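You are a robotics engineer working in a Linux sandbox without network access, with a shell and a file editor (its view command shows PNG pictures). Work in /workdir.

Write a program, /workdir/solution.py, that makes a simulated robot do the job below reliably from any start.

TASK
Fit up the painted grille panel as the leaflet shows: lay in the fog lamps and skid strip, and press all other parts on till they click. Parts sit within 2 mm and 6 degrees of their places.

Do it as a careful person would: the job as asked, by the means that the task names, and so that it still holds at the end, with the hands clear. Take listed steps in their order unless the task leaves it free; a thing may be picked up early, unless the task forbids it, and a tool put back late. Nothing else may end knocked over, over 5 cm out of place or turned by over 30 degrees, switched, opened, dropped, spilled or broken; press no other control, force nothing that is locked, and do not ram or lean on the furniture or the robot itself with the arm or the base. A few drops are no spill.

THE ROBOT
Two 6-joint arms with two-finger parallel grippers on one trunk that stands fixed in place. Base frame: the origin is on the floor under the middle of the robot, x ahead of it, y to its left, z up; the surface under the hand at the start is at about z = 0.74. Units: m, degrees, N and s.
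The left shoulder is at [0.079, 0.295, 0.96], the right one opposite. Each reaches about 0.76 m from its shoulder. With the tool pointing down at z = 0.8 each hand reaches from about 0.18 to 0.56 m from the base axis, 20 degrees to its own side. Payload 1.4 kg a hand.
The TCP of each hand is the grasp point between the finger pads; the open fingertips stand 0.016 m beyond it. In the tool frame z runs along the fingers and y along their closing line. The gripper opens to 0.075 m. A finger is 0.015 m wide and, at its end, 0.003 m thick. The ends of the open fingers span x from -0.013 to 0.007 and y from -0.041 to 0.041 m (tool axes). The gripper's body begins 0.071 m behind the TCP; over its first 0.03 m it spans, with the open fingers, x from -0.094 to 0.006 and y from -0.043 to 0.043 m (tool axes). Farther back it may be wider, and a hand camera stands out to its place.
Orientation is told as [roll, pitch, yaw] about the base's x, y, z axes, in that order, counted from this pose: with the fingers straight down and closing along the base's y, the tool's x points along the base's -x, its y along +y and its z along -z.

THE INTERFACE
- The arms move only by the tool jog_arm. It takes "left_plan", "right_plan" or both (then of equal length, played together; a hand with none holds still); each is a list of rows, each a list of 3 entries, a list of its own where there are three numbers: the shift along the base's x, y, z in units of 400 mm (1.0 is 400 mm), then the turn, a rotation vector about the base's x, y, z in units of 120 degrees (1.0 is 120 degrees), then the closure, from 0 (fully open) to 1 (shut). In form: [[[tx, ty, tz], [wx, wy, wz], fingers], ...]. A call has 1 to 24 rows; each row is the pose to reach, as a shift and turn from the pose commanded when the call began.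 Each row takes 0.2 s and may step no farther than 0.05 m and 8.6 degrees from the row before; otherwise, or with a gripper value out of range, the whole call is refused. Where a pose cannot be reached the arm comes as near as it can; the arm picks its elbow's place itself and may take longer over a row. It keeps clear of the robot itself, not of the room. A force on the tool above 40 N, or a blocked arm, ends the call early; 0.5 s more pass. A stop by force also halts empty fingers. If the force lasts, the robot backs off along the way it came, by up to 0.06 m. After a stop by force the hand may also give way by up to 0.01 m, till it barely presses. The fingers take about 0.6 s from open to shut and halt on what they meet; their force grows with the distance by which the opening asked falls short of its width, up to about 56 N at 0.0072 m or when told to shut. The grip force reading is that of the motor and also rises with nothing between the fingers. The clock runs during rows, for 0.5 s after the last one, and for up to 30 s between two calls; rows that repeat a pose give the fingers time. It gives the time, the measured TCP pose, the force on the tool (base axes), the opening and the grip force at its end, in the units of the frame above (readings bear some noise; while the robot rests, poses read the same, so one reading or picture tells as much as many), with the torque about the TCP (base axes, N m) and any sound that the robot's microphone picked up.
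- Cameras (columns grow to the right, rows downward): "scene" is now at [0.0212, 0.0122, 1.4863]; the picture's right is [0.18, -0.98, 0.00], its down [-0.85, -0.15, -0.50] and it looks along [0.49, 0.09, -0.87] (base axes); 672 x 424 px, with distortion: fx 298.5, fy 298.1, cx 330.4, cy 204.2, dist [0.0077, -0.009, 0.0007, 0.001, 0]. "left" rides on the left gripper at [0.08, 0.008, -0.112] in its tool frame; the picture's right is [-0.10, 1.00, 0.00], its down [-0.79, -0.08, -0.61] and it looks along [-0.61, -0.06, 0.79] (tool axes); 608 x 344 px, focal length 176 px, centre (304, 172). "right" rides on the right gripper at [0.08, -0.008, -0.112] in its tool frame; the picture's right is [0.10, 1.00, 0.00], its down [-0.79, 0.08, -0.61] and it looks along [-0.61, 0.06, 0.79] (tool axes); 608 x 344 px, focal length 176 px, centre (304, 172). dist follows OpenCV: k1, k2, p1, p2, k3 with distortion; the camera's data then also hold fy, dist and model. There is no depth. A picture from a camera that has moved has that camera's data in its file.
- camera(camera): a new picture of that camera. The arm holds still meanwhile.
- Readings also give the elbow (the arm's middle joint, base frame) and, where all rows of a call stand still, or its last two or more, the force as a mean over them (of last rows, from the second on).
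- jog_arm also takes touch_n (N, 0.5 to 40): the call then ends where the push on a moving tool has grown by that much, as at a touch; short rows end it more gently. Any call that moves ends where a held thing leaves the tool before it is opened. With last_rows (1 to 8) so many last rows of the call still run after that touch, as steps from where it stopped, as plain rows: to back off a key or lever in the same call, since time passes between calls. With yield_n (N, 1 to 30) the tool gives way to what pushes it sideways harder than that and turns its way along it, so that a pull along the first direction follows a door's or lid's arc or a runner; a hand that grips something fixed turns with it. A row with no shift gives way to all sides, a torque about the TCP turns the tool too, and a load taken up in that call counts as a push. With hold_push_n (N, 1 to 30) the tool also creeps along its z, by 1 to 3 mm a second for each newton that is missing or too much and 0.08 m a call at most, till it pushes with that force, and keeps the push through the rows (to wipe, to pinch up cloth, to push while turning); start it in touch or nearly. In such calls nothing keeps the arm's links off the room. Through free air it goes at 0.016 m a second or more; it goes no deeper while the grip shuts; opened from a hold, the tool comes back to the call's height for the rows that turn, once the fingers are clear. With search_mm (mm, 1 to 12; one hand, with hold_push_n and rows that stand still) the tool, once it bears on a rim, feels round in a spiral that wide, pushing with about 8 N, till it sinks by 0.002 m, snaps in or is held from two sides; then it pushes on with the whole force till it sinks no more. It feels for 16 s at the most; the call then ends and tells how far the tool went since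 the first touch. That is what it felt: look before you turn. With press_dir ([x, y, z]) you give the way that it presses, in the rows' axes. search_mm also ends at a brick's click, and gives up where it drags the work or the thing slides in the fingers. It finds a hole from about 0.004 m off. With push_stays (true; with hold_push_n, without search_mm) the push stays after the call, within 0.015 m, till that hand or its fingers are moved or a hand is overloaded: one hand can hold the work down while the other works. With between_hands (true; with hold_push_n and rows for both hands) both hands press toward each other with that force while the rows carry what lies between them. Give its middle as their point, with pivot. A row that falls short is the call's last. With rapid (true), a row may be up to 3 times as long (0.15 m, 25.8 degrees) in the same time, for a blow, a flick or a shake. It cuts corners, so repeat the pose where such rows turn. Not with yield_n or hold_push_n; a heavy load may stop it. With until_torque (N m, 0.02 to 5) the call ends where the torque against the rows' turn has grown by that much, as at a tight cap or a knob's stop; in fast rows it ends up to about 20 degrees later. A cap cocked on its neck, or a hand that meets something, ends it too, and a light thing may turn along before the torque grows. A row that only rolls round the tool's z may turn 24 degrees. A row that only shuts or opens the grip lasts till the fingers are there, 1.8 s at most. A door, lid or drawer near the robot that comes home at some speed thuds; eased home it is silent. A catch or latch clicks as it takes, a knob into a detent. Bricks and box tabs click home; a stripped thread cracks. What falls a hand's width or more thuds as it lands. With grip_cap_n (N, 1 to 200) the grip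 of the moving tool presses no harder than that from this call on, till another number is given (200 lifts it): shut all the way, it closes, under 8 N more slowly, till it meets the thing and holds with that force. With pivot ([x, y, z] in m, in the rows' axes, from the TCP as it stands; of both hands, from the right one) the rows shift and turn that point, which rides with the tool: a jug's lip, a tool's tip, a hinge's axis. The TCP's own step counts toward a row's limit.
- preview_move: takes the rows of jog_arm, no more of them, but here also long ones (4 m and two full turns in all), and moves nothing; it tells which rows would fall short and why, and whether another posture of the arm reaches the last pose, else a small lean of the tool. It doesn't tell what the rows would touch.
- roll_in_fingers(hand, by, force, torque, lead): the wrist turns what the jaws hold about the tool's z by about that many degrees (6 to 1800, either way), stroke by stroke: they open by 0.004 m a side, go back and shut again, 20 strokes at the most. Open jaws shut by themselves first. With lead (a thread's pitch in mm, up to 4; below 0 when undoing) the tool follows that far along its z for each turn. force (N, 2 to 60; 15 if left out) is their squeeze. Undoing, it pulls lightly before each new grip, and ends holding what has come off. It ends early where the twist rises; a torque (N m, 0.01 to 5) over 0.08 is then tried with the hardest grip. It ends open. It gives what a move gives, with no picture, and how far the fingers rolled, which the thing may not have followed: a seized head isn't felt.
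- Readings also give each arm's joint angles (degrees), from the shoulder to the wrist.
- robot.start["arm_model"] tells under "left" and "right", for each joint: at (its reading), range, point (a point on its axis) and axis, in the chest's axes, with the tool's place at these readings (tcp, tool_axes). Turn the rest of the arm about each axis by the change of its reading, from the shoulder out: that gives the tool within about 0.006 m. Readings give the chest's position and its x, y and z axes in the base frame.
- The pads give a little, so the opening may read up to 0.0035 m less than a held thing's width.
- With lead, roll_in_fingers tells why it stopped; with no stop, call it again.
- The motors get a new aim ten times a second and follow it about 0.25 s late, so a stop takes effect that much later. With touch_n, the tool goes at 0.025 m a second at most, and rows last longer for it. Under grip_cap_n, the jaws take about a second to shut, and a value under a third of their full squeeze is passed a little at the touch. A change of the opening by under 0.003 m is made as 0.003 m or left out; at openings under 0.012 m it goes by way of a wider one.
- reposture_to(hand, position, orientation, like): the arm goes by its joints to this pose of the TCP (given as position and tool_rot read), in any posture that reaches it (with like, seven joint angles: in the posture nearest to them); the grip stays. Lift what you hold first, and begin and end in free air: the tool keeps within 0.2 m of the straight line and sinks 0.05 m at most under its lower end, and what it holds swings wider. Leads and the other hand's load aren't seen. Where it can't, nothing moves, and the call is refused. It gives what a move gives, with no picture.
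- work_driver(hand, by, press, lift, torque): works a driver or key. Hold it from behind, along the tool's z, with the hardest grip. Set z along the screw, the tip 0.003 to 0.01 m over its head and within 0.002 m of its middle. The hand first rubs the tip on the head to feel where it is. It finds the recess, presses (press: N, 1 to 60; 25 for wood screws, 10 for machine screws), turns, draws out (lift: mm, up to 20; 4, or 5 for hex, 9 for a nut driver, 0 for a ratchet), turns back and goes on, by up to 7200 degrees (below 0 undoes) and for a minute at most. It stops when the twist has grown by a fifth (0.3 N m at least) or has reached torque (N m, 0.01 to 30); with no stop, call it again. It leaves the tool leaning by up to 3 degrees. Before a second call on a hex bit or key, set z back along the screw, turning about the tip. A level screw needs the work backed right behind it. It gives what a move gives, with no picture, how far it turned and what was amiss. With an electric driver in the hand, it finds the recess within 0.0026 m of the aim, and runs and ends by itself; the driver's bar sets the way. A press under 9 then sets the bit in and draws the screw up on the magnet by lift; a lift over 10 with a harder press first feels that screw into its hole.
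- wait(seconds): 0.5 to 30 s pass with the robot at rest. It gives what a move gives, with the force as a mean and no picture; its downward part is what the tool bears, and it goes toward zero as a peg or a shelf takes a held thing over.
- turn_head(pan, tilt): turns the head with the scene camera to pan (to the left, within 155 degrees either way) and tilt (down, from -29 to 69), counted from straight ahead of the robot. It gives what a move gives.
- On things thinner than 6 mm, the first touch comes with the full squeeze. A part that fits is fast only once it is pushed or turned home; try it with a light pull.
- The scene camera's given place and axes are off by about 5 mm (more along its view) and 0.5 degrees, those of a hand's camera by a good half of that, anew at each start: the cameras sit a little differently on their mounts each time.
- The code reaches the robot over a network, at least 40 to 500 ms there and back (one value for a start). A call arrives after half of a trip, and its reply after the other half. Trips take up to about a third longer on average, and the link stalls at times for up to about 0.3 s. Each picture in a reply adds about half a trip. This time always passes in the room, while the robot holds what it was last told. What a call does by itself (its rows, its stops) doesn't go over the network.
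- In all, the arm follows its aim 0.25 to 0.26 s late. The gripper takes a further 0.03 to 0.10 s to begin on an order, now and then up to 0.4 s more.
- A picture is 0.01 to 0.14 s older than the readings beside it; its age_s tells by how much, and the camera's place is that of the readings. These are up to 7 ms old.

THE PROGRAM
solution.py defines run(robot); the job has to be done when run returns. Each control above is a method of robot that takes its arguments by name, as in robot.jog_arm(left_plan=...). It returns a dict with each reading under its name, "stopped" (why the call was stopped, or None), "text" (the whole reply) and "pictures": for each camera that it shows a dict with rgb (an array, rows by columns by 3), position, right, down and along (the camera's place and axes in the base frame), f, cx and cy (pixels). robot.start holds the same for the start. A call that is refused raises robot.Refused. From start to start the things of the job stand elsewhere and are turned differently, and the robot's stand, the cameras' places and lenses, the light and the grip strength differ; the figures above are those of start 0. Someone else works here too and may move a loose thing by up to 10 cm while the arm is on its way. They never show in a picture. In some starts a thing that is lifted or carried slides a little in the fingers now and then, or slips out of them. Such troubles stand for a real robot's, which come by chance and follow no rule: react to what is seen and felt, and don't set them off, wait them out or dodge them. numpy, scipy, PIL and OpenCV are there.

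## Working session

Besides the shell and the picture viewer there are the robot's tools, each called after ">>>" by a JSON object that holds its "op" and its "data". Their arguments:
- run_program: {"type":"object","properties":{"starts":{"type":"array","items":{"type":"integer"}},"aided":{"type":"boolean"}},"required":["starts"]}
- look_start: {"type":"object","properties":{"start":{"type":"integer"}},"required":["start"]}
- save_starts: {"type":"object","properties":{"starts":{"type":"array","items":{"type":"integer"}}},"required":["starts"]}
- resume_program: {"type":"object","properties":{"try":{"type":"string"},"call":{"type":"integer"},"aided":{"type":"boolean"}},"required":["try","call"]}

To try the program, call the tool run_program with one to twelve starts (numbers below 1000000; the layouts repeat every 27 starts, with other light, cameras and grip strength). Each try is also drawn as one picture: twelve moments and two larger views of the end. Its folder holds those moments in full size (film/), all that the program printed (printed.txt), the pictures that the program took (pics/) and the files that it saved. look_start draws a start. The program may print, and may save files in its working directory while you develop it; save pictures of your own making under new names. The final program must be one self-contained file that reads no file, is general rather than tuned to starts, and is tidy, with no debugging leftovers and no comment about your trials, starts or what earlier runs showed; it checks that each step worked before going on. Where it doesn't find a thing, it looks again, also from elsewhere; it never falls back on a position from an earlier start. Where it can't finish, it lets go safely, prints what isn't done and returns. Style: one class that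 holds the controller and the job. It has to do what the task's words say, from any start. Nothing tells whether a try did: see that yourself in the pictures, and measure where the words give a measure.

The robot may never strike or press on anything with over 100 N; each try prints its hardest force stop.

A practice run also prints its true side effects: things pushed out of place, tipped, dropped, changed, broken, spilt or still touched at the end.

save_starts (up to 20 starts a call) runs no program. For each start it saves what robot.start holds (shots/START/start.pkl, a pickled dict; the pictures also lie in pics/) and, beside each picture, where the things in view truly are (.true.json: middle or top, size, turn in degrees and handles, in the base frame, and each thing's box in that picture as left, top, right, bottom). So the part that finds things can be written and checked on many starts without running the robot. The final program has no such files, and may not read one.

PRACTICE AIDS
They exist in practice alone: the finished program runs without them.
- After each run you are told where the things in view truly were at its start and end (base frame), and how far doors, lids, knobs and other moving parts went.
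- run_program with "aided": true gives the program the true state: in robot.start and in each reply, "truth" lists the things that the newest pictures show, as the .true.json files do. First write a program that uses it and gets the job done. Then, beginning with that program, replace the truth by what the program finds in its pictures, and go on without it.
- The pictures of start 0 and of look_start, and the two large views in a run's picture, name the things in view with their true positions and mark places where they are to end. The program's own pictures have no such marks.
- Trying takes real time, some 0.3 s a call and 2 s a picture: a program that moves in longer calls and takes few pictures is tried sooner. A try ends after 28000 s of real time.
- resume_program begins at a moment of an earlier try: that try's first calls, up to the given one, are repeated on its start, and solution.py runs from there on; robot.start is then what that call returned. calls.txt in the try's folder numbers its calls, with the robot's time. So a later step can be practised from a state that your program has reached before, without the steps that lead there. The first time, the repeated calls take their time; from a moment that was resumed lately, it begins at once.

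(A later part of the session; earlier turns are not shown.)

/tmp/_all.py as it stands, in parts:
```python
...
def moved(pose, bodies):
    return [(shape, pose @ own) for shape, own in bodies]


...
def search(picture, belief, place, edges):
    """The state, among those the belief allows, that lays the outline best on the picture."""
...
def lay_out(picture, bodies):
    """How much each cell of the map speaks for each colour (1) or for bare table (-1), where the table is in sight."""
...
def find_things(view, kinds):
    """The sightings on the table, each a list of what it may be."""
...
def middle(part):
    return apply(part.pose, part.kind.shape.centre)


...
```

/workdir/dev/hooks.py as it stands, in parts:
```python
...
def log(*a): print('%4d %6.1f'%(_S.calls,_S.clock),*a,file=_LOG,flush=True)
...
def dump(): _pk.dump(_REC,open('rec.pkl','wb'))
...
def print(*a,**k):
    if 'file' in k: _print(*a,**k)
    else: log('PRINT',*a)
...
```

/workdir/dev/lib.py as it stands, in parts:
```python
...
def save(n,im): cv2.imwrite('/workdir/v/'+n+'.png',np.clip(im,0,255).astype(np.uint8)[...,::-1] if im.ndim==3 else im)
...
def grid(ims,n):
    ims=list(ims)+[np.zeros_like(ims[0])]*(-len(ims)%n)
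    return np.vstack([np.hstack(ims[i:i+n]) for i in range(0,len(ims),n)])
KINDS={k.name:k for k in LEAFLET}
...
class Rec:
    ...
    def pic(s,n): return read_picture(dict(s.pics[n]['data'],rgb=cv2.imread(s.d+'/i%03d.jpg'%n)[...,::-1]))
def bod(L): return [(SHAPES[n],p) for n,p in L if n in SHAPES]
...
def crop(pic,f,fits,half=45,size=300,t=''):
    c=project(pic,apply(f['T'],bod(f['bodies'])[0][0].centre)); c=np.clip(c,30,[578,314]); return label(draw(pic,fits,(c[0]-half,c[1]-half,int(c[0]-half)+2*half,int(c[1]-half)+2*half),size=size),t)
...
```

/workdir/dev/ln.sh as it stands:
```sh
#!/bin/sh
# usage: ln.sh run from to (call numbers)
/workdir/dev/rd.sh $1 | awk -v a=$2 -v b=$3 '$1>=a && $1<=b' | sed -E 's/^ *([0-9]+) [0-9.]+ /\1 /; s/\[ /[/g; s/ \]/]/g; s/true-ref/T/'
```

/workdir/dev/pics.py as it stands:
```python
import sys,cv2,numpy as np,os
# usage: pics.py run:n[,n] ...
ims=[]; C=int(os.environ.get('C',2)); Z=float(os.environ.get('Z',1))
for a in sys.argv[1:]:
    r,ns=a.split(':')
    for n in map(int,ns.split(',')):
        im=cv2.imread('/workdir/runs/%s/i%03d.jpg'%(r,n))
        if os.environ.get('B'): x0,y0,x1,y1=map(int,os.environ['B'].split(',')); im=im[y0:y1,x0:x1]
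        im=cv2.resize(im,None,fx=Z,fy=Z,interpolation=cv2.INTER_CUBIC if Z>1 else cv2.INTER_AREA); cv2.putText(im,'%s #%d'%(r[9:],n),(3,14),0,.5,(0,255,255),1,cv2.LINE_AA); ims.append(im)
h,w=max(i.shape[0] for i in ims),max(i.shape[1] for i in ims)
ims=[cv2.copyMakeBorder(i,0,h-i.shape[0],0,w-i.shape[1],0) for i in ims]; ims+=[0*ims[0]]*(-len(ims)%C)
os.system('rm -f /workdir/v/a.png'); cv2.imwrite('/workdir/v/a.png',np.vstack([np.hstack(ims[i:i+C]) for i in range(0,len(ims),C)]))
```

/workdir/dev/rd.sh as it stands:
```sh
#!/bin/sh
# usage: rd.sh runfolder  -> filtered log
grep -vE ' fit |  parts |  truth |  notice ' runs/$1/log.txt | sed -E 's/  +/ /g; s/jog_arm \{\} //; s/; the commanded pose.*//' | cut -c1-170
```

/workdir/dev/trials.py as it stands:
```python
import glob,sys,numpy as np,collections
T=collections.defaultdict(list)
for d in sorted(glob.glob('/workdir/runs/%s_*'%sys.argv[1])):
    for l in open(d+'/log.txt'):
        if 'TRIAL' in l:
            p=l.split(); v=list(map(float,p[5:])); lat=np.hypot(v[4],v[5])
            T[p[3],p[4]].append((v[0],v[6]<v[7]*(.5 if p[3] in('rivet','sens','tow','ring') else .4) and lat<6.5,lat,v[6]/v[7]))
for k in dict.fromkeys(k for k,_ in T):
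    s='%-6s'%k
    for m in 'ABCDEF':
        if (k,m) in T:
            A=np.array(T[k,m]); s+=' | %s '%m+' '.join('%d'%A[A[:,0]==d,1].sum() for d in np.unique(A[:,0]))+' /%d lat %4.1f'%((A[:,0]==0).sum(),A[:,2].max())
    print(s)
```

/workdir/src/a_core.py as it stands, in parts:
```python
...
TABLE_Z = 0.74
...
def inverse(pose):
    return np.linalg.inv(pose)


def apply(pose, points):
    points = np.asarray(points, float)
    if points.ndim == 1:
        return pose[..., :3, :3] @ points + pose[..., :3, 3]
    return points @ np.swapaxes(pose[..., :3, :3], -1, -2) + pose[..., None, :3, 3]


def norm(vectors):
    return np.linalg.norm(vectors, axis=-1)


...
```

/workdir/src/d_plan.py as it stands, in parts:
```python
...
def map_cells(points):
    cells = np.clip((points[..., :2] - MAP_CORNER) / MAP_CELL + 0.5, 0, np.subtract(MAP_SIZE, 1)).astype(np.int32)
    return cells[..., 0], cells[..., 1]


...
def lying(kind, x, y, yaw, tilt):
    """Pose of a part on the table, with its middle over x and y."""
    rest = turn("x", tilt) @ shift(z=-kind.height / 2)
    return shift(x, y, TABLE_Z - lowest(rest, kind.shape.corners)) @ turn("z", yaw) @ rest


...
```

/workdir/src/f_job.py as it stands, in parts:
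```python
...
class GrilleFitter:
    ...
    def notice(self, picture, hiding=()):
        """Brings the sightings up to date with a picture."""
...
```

```bash
cd /workdir && for k in cam radar; do for s in 58 62 68; do for m in A C; do echo -n "$k $s $m: "; grep "TRIAL $k $m" runs/021_start$s/log.txt | awk '{printf "%s>(%s,%s)%s F%.0f  ",$6,$10,$11,$12,$14}'; echo; done; done; done; dev/ln.sh 021_start68 640 690 | cut -c1-140;  dev/ln.sh 021_start68 880 925 | cut -c1-170
```

```text
cam 58 A: 0.0>(-0.4,-0.5)1.5 F1  1.5>(5.1,0.1)11.2 F4  3.0>(1.4,-2.3)10.6 F7  4.5>(8.1,8.7)11.5 F4  0.0>(6.9,4.8)11.4 F5  1.5>(6.9,5.5)11.3 F3  3.0>(9.4,5.2)11.4 F4  4.5>(7.2,0.3)11.2 F5  
cam 58 C: 0.0>(-2.1,-0.0)3.5 F1  1.5>(-1.9,-0.1)3.3 F0  3.0>(1.8,0.7)11.3 F3  4.5>(3.4,5.1)11.3 F5  0.0>(-1.8,-0.2)3.6 F1  1.5>(-2.1,-0.4)5.2 F0  3.0>(0.5,-4.5)11.3 F7  4.5>(4.5,3.4)11.3 F4  
cam 62 A: 0.0>(0.9,0.1)9.8 F9  1.5>(0.1,-0.5)1.2 F1  3.0>(-0.1,-0.2)1.3 F4  4.5>(4.7,-1.2)11.2 F5  0.0>(1.3,1.0)10.6 F9  1.5>(8.2,-7.3)11.3 F5  3.0>(-0.0,-0.1)1.3 F2  4.5>(-0.1,-0.4)1.4 F1  
cam 62 C: 0.0>(-0.8,0.1)5.6 F2  1.5>(-0.6,0.1)6.3 F1  3.0>(4.8,-0.8)11.1 F4  4.5>(2.3,4.6)11.4 F7  0.0>(-0.9,-0.3)4.7 F0  1.5>(-0.9,-0.1)5.8 F0  3.0>(1.7,1.1)11.1 F4  4.5>(-0.7,-0.4)6.1 F0  
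cam 68 A: 0.0>(0.7,0.4)1.7 F2  1.5>(0.4,0.1)1.8 F2  3.0>(0.4,0.2)1.8 F1  4.5>(0.9,0.1)1.7 F4  0.0>(0.2,0.2)1.8 F2  1.5>(0.9,-0.2)1.8 F2  3.0>(6.6,1.3)11.0 F4  4.5>(2.2,-1.0)10.8 F6  
cam 68 C: 0.0>(-0.3,0.2)4.2 F0  1.5>(-0.1,-0.3)3.2 F2  3.0>(2.4,-1.2)11.2 F3  4.5>(4.2,1.8)11.1 F5  0.0>(-0.3,-0.1)3.4 F1  1.5>(-0.3,0.1)2.3 F0  3.0>(-0.2,-0.0)5.2 F0  4.5>(0.3,5.2)11.2 F6  
radar 58 A: 0.0>(0.4,0.9)1.0 F4  1.5>(1.2,1.1)7.0 F6  3.0>(-0.5,-3.9)7.4 F6  4.5>(3.9,2.4)7.4 F5  0.0>(-0.1,-1.3)7.3 F5  1.5>(0.6,0.6)0.6 F2  3.0>(4.6,-0.0)7.2 F6  4.5>(2.0,4.2)7.2 F6  
radar 58 C: 0.0>(0.5,0.4)0.9 F4  1.5>(0.5,0.4)0.9 F4  3.0>(0.1,0.3)0.9 F3  4.5>(8.3,1.9)7.5 F3  0.0>(0.5,0.3)0.6 F5  1.5>(0.5,0.3)0.5 F5  3.0>(1.2,-3.7)7.1 F6  4.5>(1.2,6.1)7.1 F4  
radar 62 A: 0.0>(0.4,0.1)7.3 F6  1.5>(-0.9,1.1)7.0 F8  3.0>(0.4,-1.3)6.7 F5  4.5>(0.4,5.9)6.8 F7  0.0>(-0.4,-0.1)6.5 F5  1.5>(-0.2,-0.5)6.3 F6  3.0>(0.3,3.7)6.5 F6  4.5>(0.3,3.4)6.4 F5  
radar 62 C: 0.0>(1.5,0.8)7.6 F4  1.5>(1.0,-2.4)7.1 F4  3.0>(0.3,-2.0)6.6 F4  4.5>(-1.6,-4.5)7.6 F4  0.0>(0.6,-2.1)6.5 F5  1.5>(0.2,0.9)6.3 F6  3.0>(0.4,-1.4)6.2 F2  4.5>(0.4,-7.1)0.2 F5  
radar 68 A: 0.0>(1.4,0.2)6.4 F6  1.5>(1.6,0.4)6.6 F3  3.0>(-1.9,-1.8)7.4 F7  4.5>(-3.6,-1.9)7.5 F7  0.0>(-2.1,0.4)7.3 F6  1.5>(1.4,0.5)0.6 F2  3.0>(-2.5,-1.8)7.2 F7  4.5>(2.4,3.7)7.3 F6  
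radar 68 C: 0.0>(0.9,-0.2)1.0 F4  1.5>(0.9,-0.0)0.8 F4  3.0>(8.1,2.8)7.6 F6  4.5>(9.4,0.3)7.5 F5  0.0>(0.8,-0.3)0.9 F2  1.5>(0.9,-0.0)0.8 F2  3.0>(1.0,-0.2)0.7 F4  4.5>(3.0,-7.4)7.1 F4  
646 F [-1.1, -0.2, 17.4] w 0.0469 heard: snap
647 press ring right L0/-0 [10, 17, 1] ok
652 PLAN run left cost 4 at [597. 351.] [0 -16 1] -> [0 -16 -85] w16 seat #195 T [-2. 1. -0.5] yaw 0 tilt 0
656 sight #196 [4.6 -0.9 18. 0.3 -0.4 1.] T [-0.7 0.4 -0.5] yaw 0 tilt 0
658 felt -1.1 True
659 sight #197 [-1.9 0.4 -11. 0. -0.1 -0.1] T [-0.8 0.3 -0.5] yaw 0 tilt 0
665 PRINT Trouble: the fingers missed the running lamp.
669 PLAN run left cost 16 at [237. 372.] [0 12 81] -> [0 12 95] w16 seat #198 T [-0. -1. -0.5] yaw -98 tilt 0
672 sight #199 [-4.3 -0.9 20.6 0.1 0. -0.6] T [-1.7 -0.9 -0.5] yaw -98 tilt 0
674 felt -0.0 True
675 sight #200 [1.6 -0.4 -10.5 0. -0. 0.3] T [-2.3 -1.2 -0.5] yaw -98 tilt 0
680 picked #201 gap 15.0 grip [-0.3 0. 0.2 0. -0.2 0.1] T [-2.4 -0.5 0.7] yaw -98 tilt 1
685 TRIAL run A 0.0 0.3 0.3 -0.7 0.2 -0.3 -0.5 8.0 2.8
688 TRIAL run B 0.0 1.8 -0.2 6.9 2.1 -0.4 6.4 8.0 5.3
881 TRIAL run C 4.5 2.2 5.1 9.0 0.6 5.5 6.7 8.0 3.6
884 TRIAL run D 4.5 1.6 4.8 7.9 5.8 2.6 6.9 8.0 4.4
886 TRIAL run A 0.0 0.3 0.1 0.9 0.2 -0.1 1.1 8.0 2.7
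889 TRIAL run B 0.0 0.3 -0.4 4.1 -0.3 -0.3 0.9 8.0 3.0
892 TRIAL run C 0.0 1.8 1.1 7.8 -0.3 -0.3 0.7 8.0 4.9
895 TRIAL run D 0.0 -0.3 0.8 8.0 -0.3 -0.3 0.9 8.0 3.1
897 TRIAL run A 1.5 0.3 1.3 1.6 0.1 0.3 1.1 8.0 3.1
900 TRIAL run B 1.5 3.8 -1.0 8.7 0.6 -1.5 6.8 8.0 4.1
902 F [1.1, 0.1, 3.4] w 0.015 heard: snap
903 TRIAL run C 1.5 0.8 1.3 7.8 -0.1 -0.1 -0.7 8.0 3.4
904 F [0.2, -0.4, 0.2] w 0.0239 right hand out of reach, approached as far as the arm can: row 1 (row 1: the arm can't take that pose from this posture; short by 
904 PRINT Trouble: the right arm was held up (out of reach).
911 PLAN sens right cost 0 at [376.5 -480.] [0 0 -143] -> [0 0 95] w22 seat #275 T [1.5 2. -0.5] yaw -41 tilt 0
915 sight #276 [-0.2 -0.1 15.5 0.3 -0.1 0.1] T [1.3 2.4 -0.5] yaw -41 tilt 0
917 felt 0.8 True
918 sight #277 [0.9 0. -14.8 0.2 -0.2 -0.1] T [1. 1.4 -0.5] yaw -41 tilt 0
923 picked #278 gap 20.9 grip [-1.7 0.1 0.7 0. -1.7 -0.] T [0.7 1.8 0.1] yaw -42 tilt 1
```

```bash
cd /workdir && sed -n '/^def outline/,/^def trace/p' src/c_vision.py; cat > /tmp/t.py <<'EOF'
exec(open('/workdir/dev/lib.py').read())
ims=[]
for d in sorted(glob.glob('/workdir/runs/019_*')+glob.glob('/workdir/runs/020_*')):
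    R=Rec(d.split('/')[-1]); F=[f for f in R.fits if f['name']=='radar cover'][1:2]
    for f in F: ims.append(crop(R.pic(f['n']),f,[],36,170,'%s #%d %.2f'%(d[-2:],f['n'],f['share'])))
save('a',grid(ims,7))
EOF
OMP_NUM_THREADS=1 timeout 500 python3 /tmp/t.py
```

```text
def outline(picture, bodies, others):
    """Points on the visible outlines of bodies in the camera's frame, with the colour step across each."""
    found = []
    for shape, pose in bodies:
        facing = (shape.faces * (inverse(pose)[:3, 3] - shape.points)[:, None]).sum(-1)
        rim = facing[:, 0] * facing[:, 1] < 0
        found.append(np.column_stack([apply(pose, shape.points[rim]), shape.steps[rim] @ pose[:3, :3].T,
                                      shape.faces[rim].sum(1) @ pose[:3, :3].T, shape.paint[rim]]))
    found = np.vstack(found)
    found = found[(found[:, 2] > 0.02) & in_frame(picture, project(picture, found[:, :3]))]
    points, steps, paint = found[:, :3], found[:, 3:6], found[:, 9].astype(int)
    outward = unit(np.cross(points, steps))
    outward *= np.sign((outward * found[:, 6:9]).sum(1))[:, None]
    along = project(picture, points + steps / 2) - project(picture, points - steps / 2)
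    across = unit(along[:, ::-1] * [1, -1])
    scale = ((project(picture, points + 1e-5 * outward) - project(picture, points)) * across).sum(1) / 1e-5
    rays = unit(points + np.array([-2, 0.02, 1.5])[:, None, None] * outward / (np.abs(scale)[:, None] + 1e-6))
    distance, colour = (a.reshape(3, -1) for a in cast(bodies + others, rays.reshape(-1, 3)))
    seen = (distance > norm(points) - [[0.02], [0.0005], [0.02]]).all(0) & (colour[1:] != paint).all(0)
    return SimpleNamespace(points=points[seen], across=(across * np.sign(scale)[:, None])[seen],
                           contrast=unit(PALETTE[colour[2]] - PALETTE[paint])[seen],
                           weight=np.minimum(norm(along) / 3, 1)[seen])


def search(picture, belief, place, edges):
    """The state, among those the belief allows, that lays the outline best on the picture."""
    root = root_of(belief)
    every = slice(None, None, 1 + len(edges.points) // 250)
    points, across, contrast, weight = edges.points[every], edges.across[every], edges.contrast[every], edges.weight[every]
    pixels = project(picture, apply(place(np.vstack([belief.mean, belief.mean + 0.01 * root.T])), points))
    ways, sizes, _ = np.linalg.svd((pixels[1:] - pixels[0]).reshape(len(root), -1) / 0.01, full_matrices=False)
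    spread = norm(sizes) / np.sqrt(len(points))
    basis = (root @ ways[:, :6]).T
    random = np.random.default_rng(0)
    trials = np.vstack([np.zeros(6), random.normal(size=(1500, 6)) * random.uniform(0.5, 1.6, (1500, 1))])
    best, scatter = trials[:1], 1.0
    while scatter * spread > 0.6:
        reach = np.clip(0.4 * scatter * spread, 1, 6)
        image = cv2.GaussianBlur(picture.rgb, (0, 0), 0.6 * reach)
        pixels = project(picture, apply(place(belief.mean + trials @ basis), points))
        step = ((sample(image, pixels + reach * across) - sample(image, pixels - reach * across)) * contrast).sum(-1)
        score = 60 * np.tanh(step / 50) @ weight / weight.sum() - 0.5 * (trials**2).sum(1)
        best = trials[np.argsort(-score)[:20]]
        scatter *= 0.7
        jitter = random.normal(size=(500, 6)) * np.minimum(0.4 * scatter * sizes[0] / (sizes[:6] + 1e-9), 0.5 * scatter**0.5)
        trials = np.vstack([best, np.repeat(best, 25, 0) + jitter])
    return belief.mean + best[0] @ basis


def trace(picture, belief, place, bodies, others):
```

View /workdir/v/a.png

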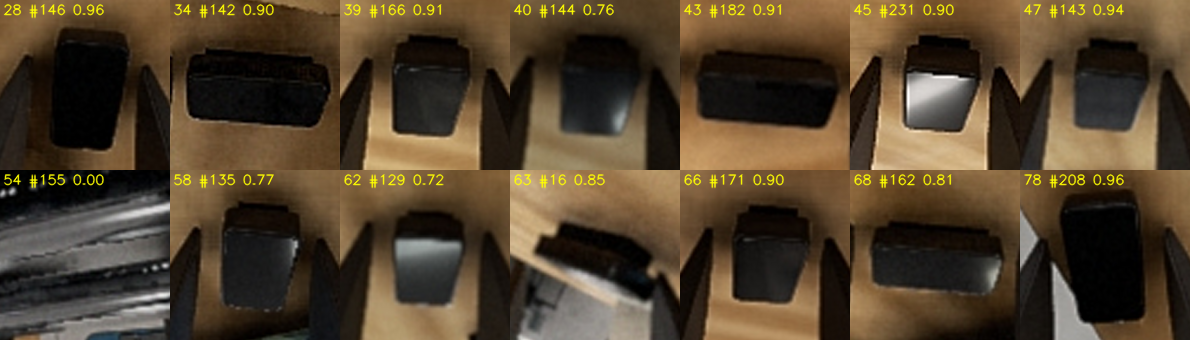

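```bash
cd /workdir
cat > dev/hovertest.py <<'EOF'
exec(open('/workdir/dev/notice.py').read().split("if __name__")[0])
import collections
def hovers(pat):
  for d in sorted(glob.glob('/workdir/runs/'+pat)):
    R=Rec(d.split('/')[-1]); log=open(d+'/log.txt').read()
    for m in re.finditer(r'PLAN (\w+) (?:(?!PLAN).)*?sight #(\d+)',log,re.S):
        n=int(m.group(2)); f=[f for f in R.fits if f['n']==n and f['name']!='panel'][0]; K=KINDS[f['name']]
        p=R.pic(n); pose=lying(K,.4,0.,0.,K.tilts[0]); p.pose=pose@inverse(f['T0'])
        yield d[-2:],n,m.group(1),K,p,pose,f
if __name__=='__main__':
  out=[]
  for s,n,nm,K,p,pose,f in hovers(sys.argv[1]):
    view=lay_out(p,moved(p.pose,bod(f['others']))); part=SimpleNamespace(kind=K,pose=pose)
    found=[m[0] for m in find_things(view,[K])]
    q=min(found,key=lambda q:norm(middle(q)-middle(part)),default=None)
    P=apply(pose,K.shape.points); P=view.eye+(P-view.eye)*((TABLE_Z-view.eye[2])/(P[:,2]-view.eye[2]))[:,None]
    out.append((s,n,nm,f['share'],f['length']/max(f['share'],1e-3),f['surprise'],view.seen[map_cells(P)].mean(),norm(middle(q)-middle(part))*1e3 if q else 999))
  pickle.dump(out,open('/tmp/hov_%s.pkl'%sys.argv[2],'wb'))
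EOF
export OMP_NUM_THREADS=1; timeout 560 python3 dev/hovertest.py '020_start[56]*' a & timeout 560 python3 dev/hovertest.py '020_start[78]*' b; wait; python3 - <<'EOF'
import pickle,numpy as np
O=pickle.load(open('/tmp/hov_a.pkl','rb'))+pickle.load(open('/tmp/hov_b.pkl','rb')); print(len(O))
for o in sorted(O,key=lambda o:o[2]):
    if o[3]<.45 or o[7]>10: print('%s #%d %s sh %.2f of %.0f su %.1f seen %.2f d %.0f'%o,end=' | ')
EOF
```

```text
235
65 #15 cam sh 0.38 of 59 su 2.9 seen 0.00 d 999 | 68 #148 cam sh 0.56 of 43 su 3.0 seen 0.00 d 999 | 57 #57 fog sh 0.93 of 50 su 1.2 seen 0.00 d 999 | 68 #54 fog sh 0.93 of 52 su 2.2 seen 0.06 d 999 | 70 #73 fog sh 1.00 of 51 su 1.1 seen 0.11 d 999 | 54 #154 radar sh 1.00 of 23 su 1.4 seen 0.00 d 999 | 63 #15 radar sh 0.90 of 45 su 2.2 seen 0.00 d 999 | 58 #69 ring sh 0.80 of 95 su 2.4 seen 0.00 d 999 | 62 #68 ring sh 0.83 of 101 su 3.0 seen 0.13 d 999 | 63 #133 ring sh 0.99 of 76 su 2.3 seen 0.00 d 999 | 68 #70 ring sh 1.00 of 75 su 1.7 seen 0.00 d 999 | 70 #95 ring sh 0.84 of 100 su 3.0 seen 0.08 d 999 | 76 #15 ring sh 1.00 of 74 su 3.0 seen 0.00 d 999 | 78 #82 ring sh 0.84 of 101 su 2.8 seen 0.13 d 999 | 54 #172 rivet sh 1.00 of 20 su 0.5 seen 0.00 d 999 | 54 #184 rivet sh 1.00 of 19 su 1.1 seen 0.00 d 999 | 54 #192 rivet sh 1.00 of 18 su 1.0 seen 0.00 d 999 | 54 #196 rivet sh 1.00 of 20 su 0.3 seen 0.00 d 999 | 54 #208 rivet sh 1.00 of 20 su 0.5 seen 0.00 d 999 | 58 #152 rivet sh 1.00 of 21 su 0.7 seen 0.00 d 999 | 58 #160 rivet sh 1.00 of 20 su 0.6 seen 0.00 d 999 | 62 #166 rivet sh 1.00 of 19 su 1.1 seen 0.00 d 999 | 62 #243 rivet sh 1.00 of 20 su 0.5 seen 0.00 d 999 | 66 #237 rivet sh 1.00 of 20 su 0.5 seen 0.00 d 999 | 66 #245 rivet sh 1.00 of 15 su 0.4 seen 0.00 d 999 | 68 #178 rivet sh 1.00 of 20 su 1.2 seen 0.00 d 999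 | 68 #198 rivet sh 1.00 of 19 su 0.6 seen 0.00 d 999 | 68 #206 rivet sh 0.72 of 18 su 3.7 seen 0.00 d 999 | 68 #211 rivet sh 0.95 of 14 su 2.2 seen 0.13 d 999 | 68 #223 rivet sh 1.00 of 19 su 1.2 seen 0.00 d 999 | 78 #232 rivet sh 1.00 of 19 su 1.3 seen 0.00 d 999 | 78 #271 rivet sh 1.00 of 21 su 0.6 seen 0.00 d 999 | 54 #90 run sh 0.92 of 52 su 1.2 seen 0.00 d 999 | 57 #106 run sh 0.96 of 92 su 1.7 seen 0.03 d 999 | 62 #84 run sh 0.69 of 92 su 1.1 seen 0.00 d 999 | 70 #132 run sh 0.92 of 92 su 2.0 seen 0.00 d 999 | 70 #136 run sh 0.01 of 110 su 0.4 seen 1.00 d 999 | 78 #108 run sh 0.95 of 91 su 2.9 seen 0.00 d 999 | 78 #119 run sh 0.97 of 90 su 2.6 seen 0.00 d 999 | 78 #144 run sh 0.94 of 92 su 2.6 seen 0.00 d 999 | 57 #49 s1 sh 0.57 of 62 su 0.7 seen 0.18 d 999 | 66 #54 s1 sh 0.57 of 74 su 1.7 seen 0.07 d 999 | 68 #39 s1 sh 0.53 of 85 su 1.6 seen 0.16 d 999 | 54 #31 s2 sh 0.40 of 110 su 0.9 seen 0.81 d 3 | 62 #30 s2 sh 0.69 of 106 su 2.3 seen 0.00 d 999 | 70 #53 s2 sh 0.41 of 87 su 1.4 seen 0.46 d 4 | 80 #31 s2 sh 0.65 of 110 su 1.1 seen 0.18 d 999 | 57 #31 s3 sh 0.75 of 66 su 0.9 seen 0.10 d 999 | 62 #23 s3 sh 0.78 of 105 su 1.9 seen 0.00 d 999 | 63 #32 s3 sh 0.51 of 54 su 1.5 seen 0.07 d 999 | 66 #35 s3 sh 0.63 of 104 su 0.7 seen 0.00 d 999 | 76 #52 s3 sh 0.18 of 96 su 1.1 seen 0.00 d 999 | 76 #55 s3 sh 0.18 of 82 su 1.0 seen 0.00 d 999 | 76 #58 s3 sh 0.22 of 74 su 1.1 seen 0.06 d 999 | 76 #61 s3 sh 0.14 of 111 su 2.8 seen 0.00 d 999 | 76 #64 s3 sh 0.19 of 92 su 2.3 seen 0.11 d 999 | 76 #67 s3 sh 0.17 of 73 su 2.2 seen 0.03 d 999 | 78 #33 s3 sh 0.70 of 112 su 1.3 seen 0.05 d 999 | 57 #20 s4 sh 0.84 of 74 su 2.3 seen 0.16 d 12 | 58 #15 s4 sh 0.60 of 85 su 1.6 seen 0.21 d 13 | 63 #24 s4 sh 0.37 of 78 su 1.3 seen 0.25 d 9 | 65 #18 s4 sh 0.31 of 110 su 1.2 seen 0.43 d 999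 | 66 #19 s4 sh 0.65 of 109 su 1.9 seen 0.53 d 51 | 68 #15 s4 sh 0.91 of 86 su 1.4 seen 0.21 d 15 | 70 #15 s4 sh 0.47 of 85 su 2.8 seen 0.50 d 21 | 70 #36 s4 sh 0.40 of 92 su 0.6 seen 0.35 d 7 | 76 #21 s4 sh 0.49 of 105 su 1.5 seen 0.46 d 15 | 76 #35 s4 sh 0.66 of 109 su 2.2 seen 0.33 d 148 | 76 #39 s4 sh 0.43 of 84 su 0.8 seen 0.30 d 8 | 80 #15 s4 sh 0.51 of 97 su 1.5 seen 0.35 d 115 | 57 #15 sens sh 0.78 of 22 su 0.6 seen 0.00 d 999 | 57 #125 sens sh 0.89 of 22 su 0.5 seen 0.00 d 999 | 58 #106 sens sh 0.80 of 29 su 1.1 seen 0.00 d 999 | 62 #92 sens sh 0.89 of 27 su 3.7 seen 1.00 d 14 | 62 #100 sens sh 0.73 of 31 su 2.0 seen 0.00 d 999 | 78 #161 sens sh 0.00 of 0 su 0.0 seen 0.00 d 999 | 78 #172 sens sh 0.55 of 30 su 2.1 seen 0.00 d 999 | 80 #116 sens sh 0.96 of 9 su 1.8 seen 0.00 d 999 | 80 #123 sens sh 0.00 of 0 su 0.0 seen 0.00 d 999 | 80 #127 sens sh 0.00 of 0 su 0.0 seen 0.00 d 999 | 80 #131 sens sh 0.00 of 0 su 0.0 seen 0.00 d 999 | 80 #135 sens sh 0.00 of 0 su 0.0 seen 0.00 d 999 | 80 #139 sens sh 0.00 of 0 su 0.0 seen 0.00 d 999 | 80 #143 sens sh 0.00 of 0 su 0.0 seen 0.00 d 999 | 62 #157 strip sh 1.00 of 137 su 2.5 seen 0.52 d 78 | 68 #114 tow sh 0.71 of 27 su 1.3 seen 0.00 d 999 | 68 #135 tow sh 0.80 of 29 su 1.0 seen 0.00 d 999 | 78 #185 tow sh 0.85 of 38 su 1.0 seen 0.00 d 999 | 
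```

```bash
cd /workdir && dev/ln.sh 020_start76 38 240 | grep -v ' sight \|felt' | cut -c1-150 | head -50; python3 dev/pics.py 020_start76:1,48,50,52
```

```text
76 PRINT Trouble: the fingers don't get round the lamp ring.
83 PLAN ring left cost 22 at [700.5 355.5] [0 -40 1] -> [0 -40 32] w57 seat #19 T [3.5 3.5 0.2] yaw -141 tilt 0
88 PLAN s4 right cost 50 at [367.5 21.] [0 -20 88] -> [-21 -19 99] w12 seat #20 T [0.5 2. 0.] yaw -92 tilt 0
99 picked #23 gap 10.9 grip [-0.7 -0.1 0.6 0. -0.5 0.1] T [0.4 1.1 -0.1] yaw -92 tilt 0
100 F [-0.9, -1.6, 0.4] w 0.0 stopped in row 11 (right hand): the held thing left the tool
100 PRINT Trouble: the right arm was held up (stopped in row 11 (right hand): the held thing left the tool
106 SURVEY #24 {'s3': -1, 's1': -1, 'fog': -2, 'ring': -1, 'run': -2, 'sens': -1} extra 0 block 1
106 LOOKROUND longest chrome slat
118 LOOKROUND longest chrome slat
139 PLAN s4 left cost 85 at [439.5 13.5] [0 -16 -84] -> [0 -16 57] w12 STOP [419.8 107.5] #34 T [-1.5 -0.5 0.] yaw -85 tilt 0
149 picked #36 gap 10.9 grip [0.4 0. 0.7 0. -0. 0.] T [-1.3 1.7 0.] yaw -85 tilt 0
152 #37 at [-1.4 2.3 18.6 0.1 0.1 0.3] Fz -0 T [-3.8 2.5 19.] yaw 57 tilt 0
158 PLAN s4 right cost 50 at [417. 108.] [0 -24 57] -> [-17 -23 99] w12 seat #38 T [0. 2. 0.] yaw 57 tilt 0
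172 picked #41 gap 10.9 grip [0.6 0.2 1.1 -0.1 -0.2 -0.5] T [0.3 1.8 -0.2] yaw 57 tilt 0
175 #42 at [4.1 5.8 20.1 1.6 0.1 0.6] Fz -0 T [-11.6 3.9 20.8] yaw 92 tilt 15
177 #43 at [-1. -0.7 11.7 0.3 0.2 0.1] Fz -1 T [-2.6 -1.1 14.8] yaw 91 tilt 17
179 #44 at [1.7 -0.8 -0.2 -0.2 -0.5 -0.1] Fz 4 T [0.4 1.9 4.8] yaw 91 tilt 17
180 inserted s4
189 F [3.3, 1.6, 18.0] w 0.0 heard: snap
190 press s4 right L36/-0 [12, 18, 2] ok
193 PLAN s3 right cost 141 at [462. -67.5] [0 24 -87] -> [13 23 -83] w12 seat #46 T [0. 1.5 0.] yaw 93 tilt 0
211 PLAN s3 right cost 141 at [462. -64.5] [0 24 -87] -> [13 23 -83] w12 seat #49 T [0. 0.5 0.] yaw 93 tilt 0
224 PLAN s3 right cost 38 at [445.5 -30.] [0 -28 92] -> [-14 -27 98] w12 seat #51 T [-1.5 -1. -1.] yaw 91 tilt 90
237 PRINT Trouble: the fingers missed the long chrome slat.
```

View /workdir/v/a.png

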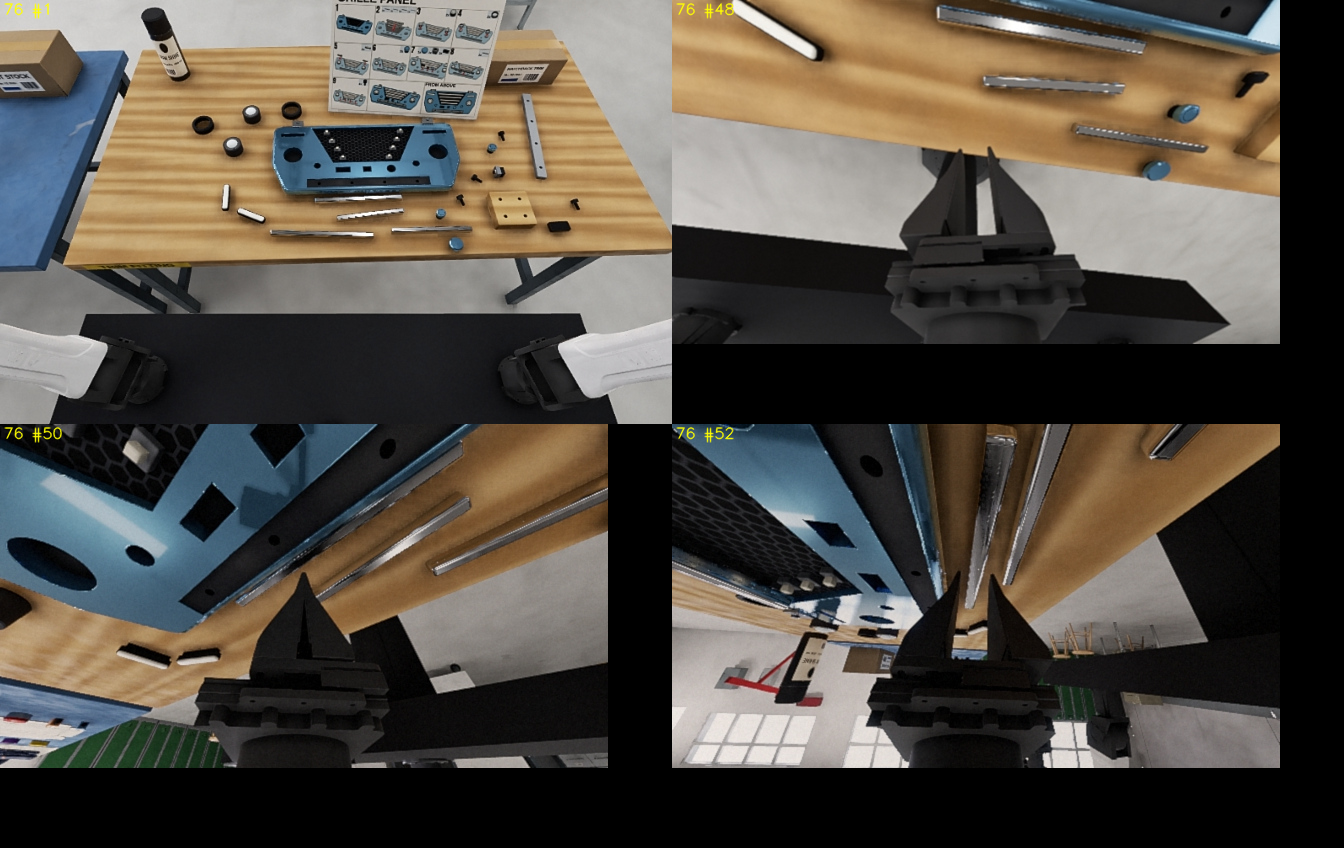

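```bash
cd /workdir && cat > dev/slips.py <<'EOF'
import glob,re,pickle,numpy as np,sys,os
N=dict(s4='longest chrome slat',s3='long chrome slat',s2='short chrome slat',s1='shortest chrome slat',fog='fog lamp',ring='lamp ring',run='running lamp',sens='parking sensor',tow='towing eye cover',cam='front camera',radar='radar cover',strip='skid strip',rivet='push rivet')
tot=0
for d in sorted(sum((glob.glob('/workdir/runs/%s_*'%a) for a in sys.argv[1:]),[])):
    if not os.path.exists(d+'/log.txt'): continue
    L=open(d+'/log.txt').read().split('\n'); k=0
    for i,l in enumerate(L):
        if 'PLAN' in l: plan=l.split()[3]; w=re.search(r' w(\d+)',l)
        if 'picked' in l: k+=1; tot+=1; t0=float(l.split()[1]); c0=int(l.split()[0])
        if 'left the tool' in l and 'PRINT' not in l:
            call=int(l.split()[0]); out=''
            for r in pickle.load(open(d+'/rec.pkl','rb')):
                if r['what']=='pic' and r['call']>call:
                    T=[t for t in r['truth'] if t['name']==N.get(plan,plan)]
                    if T: out=' '.join('%s t%d'%(t['centre'],t['tilt']) for t in T); break
            print(d[-11:],plan,w and w.group(0),'pick',k,'dt %.1f calls %d'%(float(l.split()[1])-t0,call-c0),re.search(r'row \d+',l).group(0),out)
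print(tot,'picks')
EOF
python3 dev/slips.py 017 018 019 020 021; grep -l 'slipped out' runs/0{17,18,19,20,21}*/log.txt
```

```text
017_start11 strip  w24 pick 17 dt 3.1 calls 1 row 13 [0.568, -0.196, 0.746] t0
017_start24 s4  w12 pick 1 dt 1.5 calls 1 row 5 [0.264, 0.249, 0.747] t0
017_start25 s3  w12 pick 2 dt 1.5 calls 1 row 5 [0.306, -0.276, 0.747] t0
017_start25 strip  w24 pick 20 dt 3.0 calls 1 row 10 [0.431, -0.577, 0.746] t0
018_start22 s4  w12 pick 1 dt 24.6 calls 12 row 8 [0.641, -0.086, 0.772] t0
020_start63 radar  w42 pick 1 dt 2.1 calls 1 row 5 [0.758, -0.235, 0.751] t60
020_start63 fog  w48 pick 7 dt 2.2 calls 1 row 5 [0.584, 0.201, 0.776] t0 [0.595, 0.414, 0.758] t0
020_start76 s4  w12 pick 1 dt 2.7 calls 1 row 11 [0.438, 0.013, 0.747] t0
020_start78 fog  w48 pick 7 dt 1.4 calls 1 row 4 [0.483, 0.322, 0.776] t0 [0.331, 0.61, 0.758] t0
021_start68 s2  w12 pick 3 dt 2.4 calls 1 row 8 [0.369, -0.116, 0.747] t0
830 picks
```

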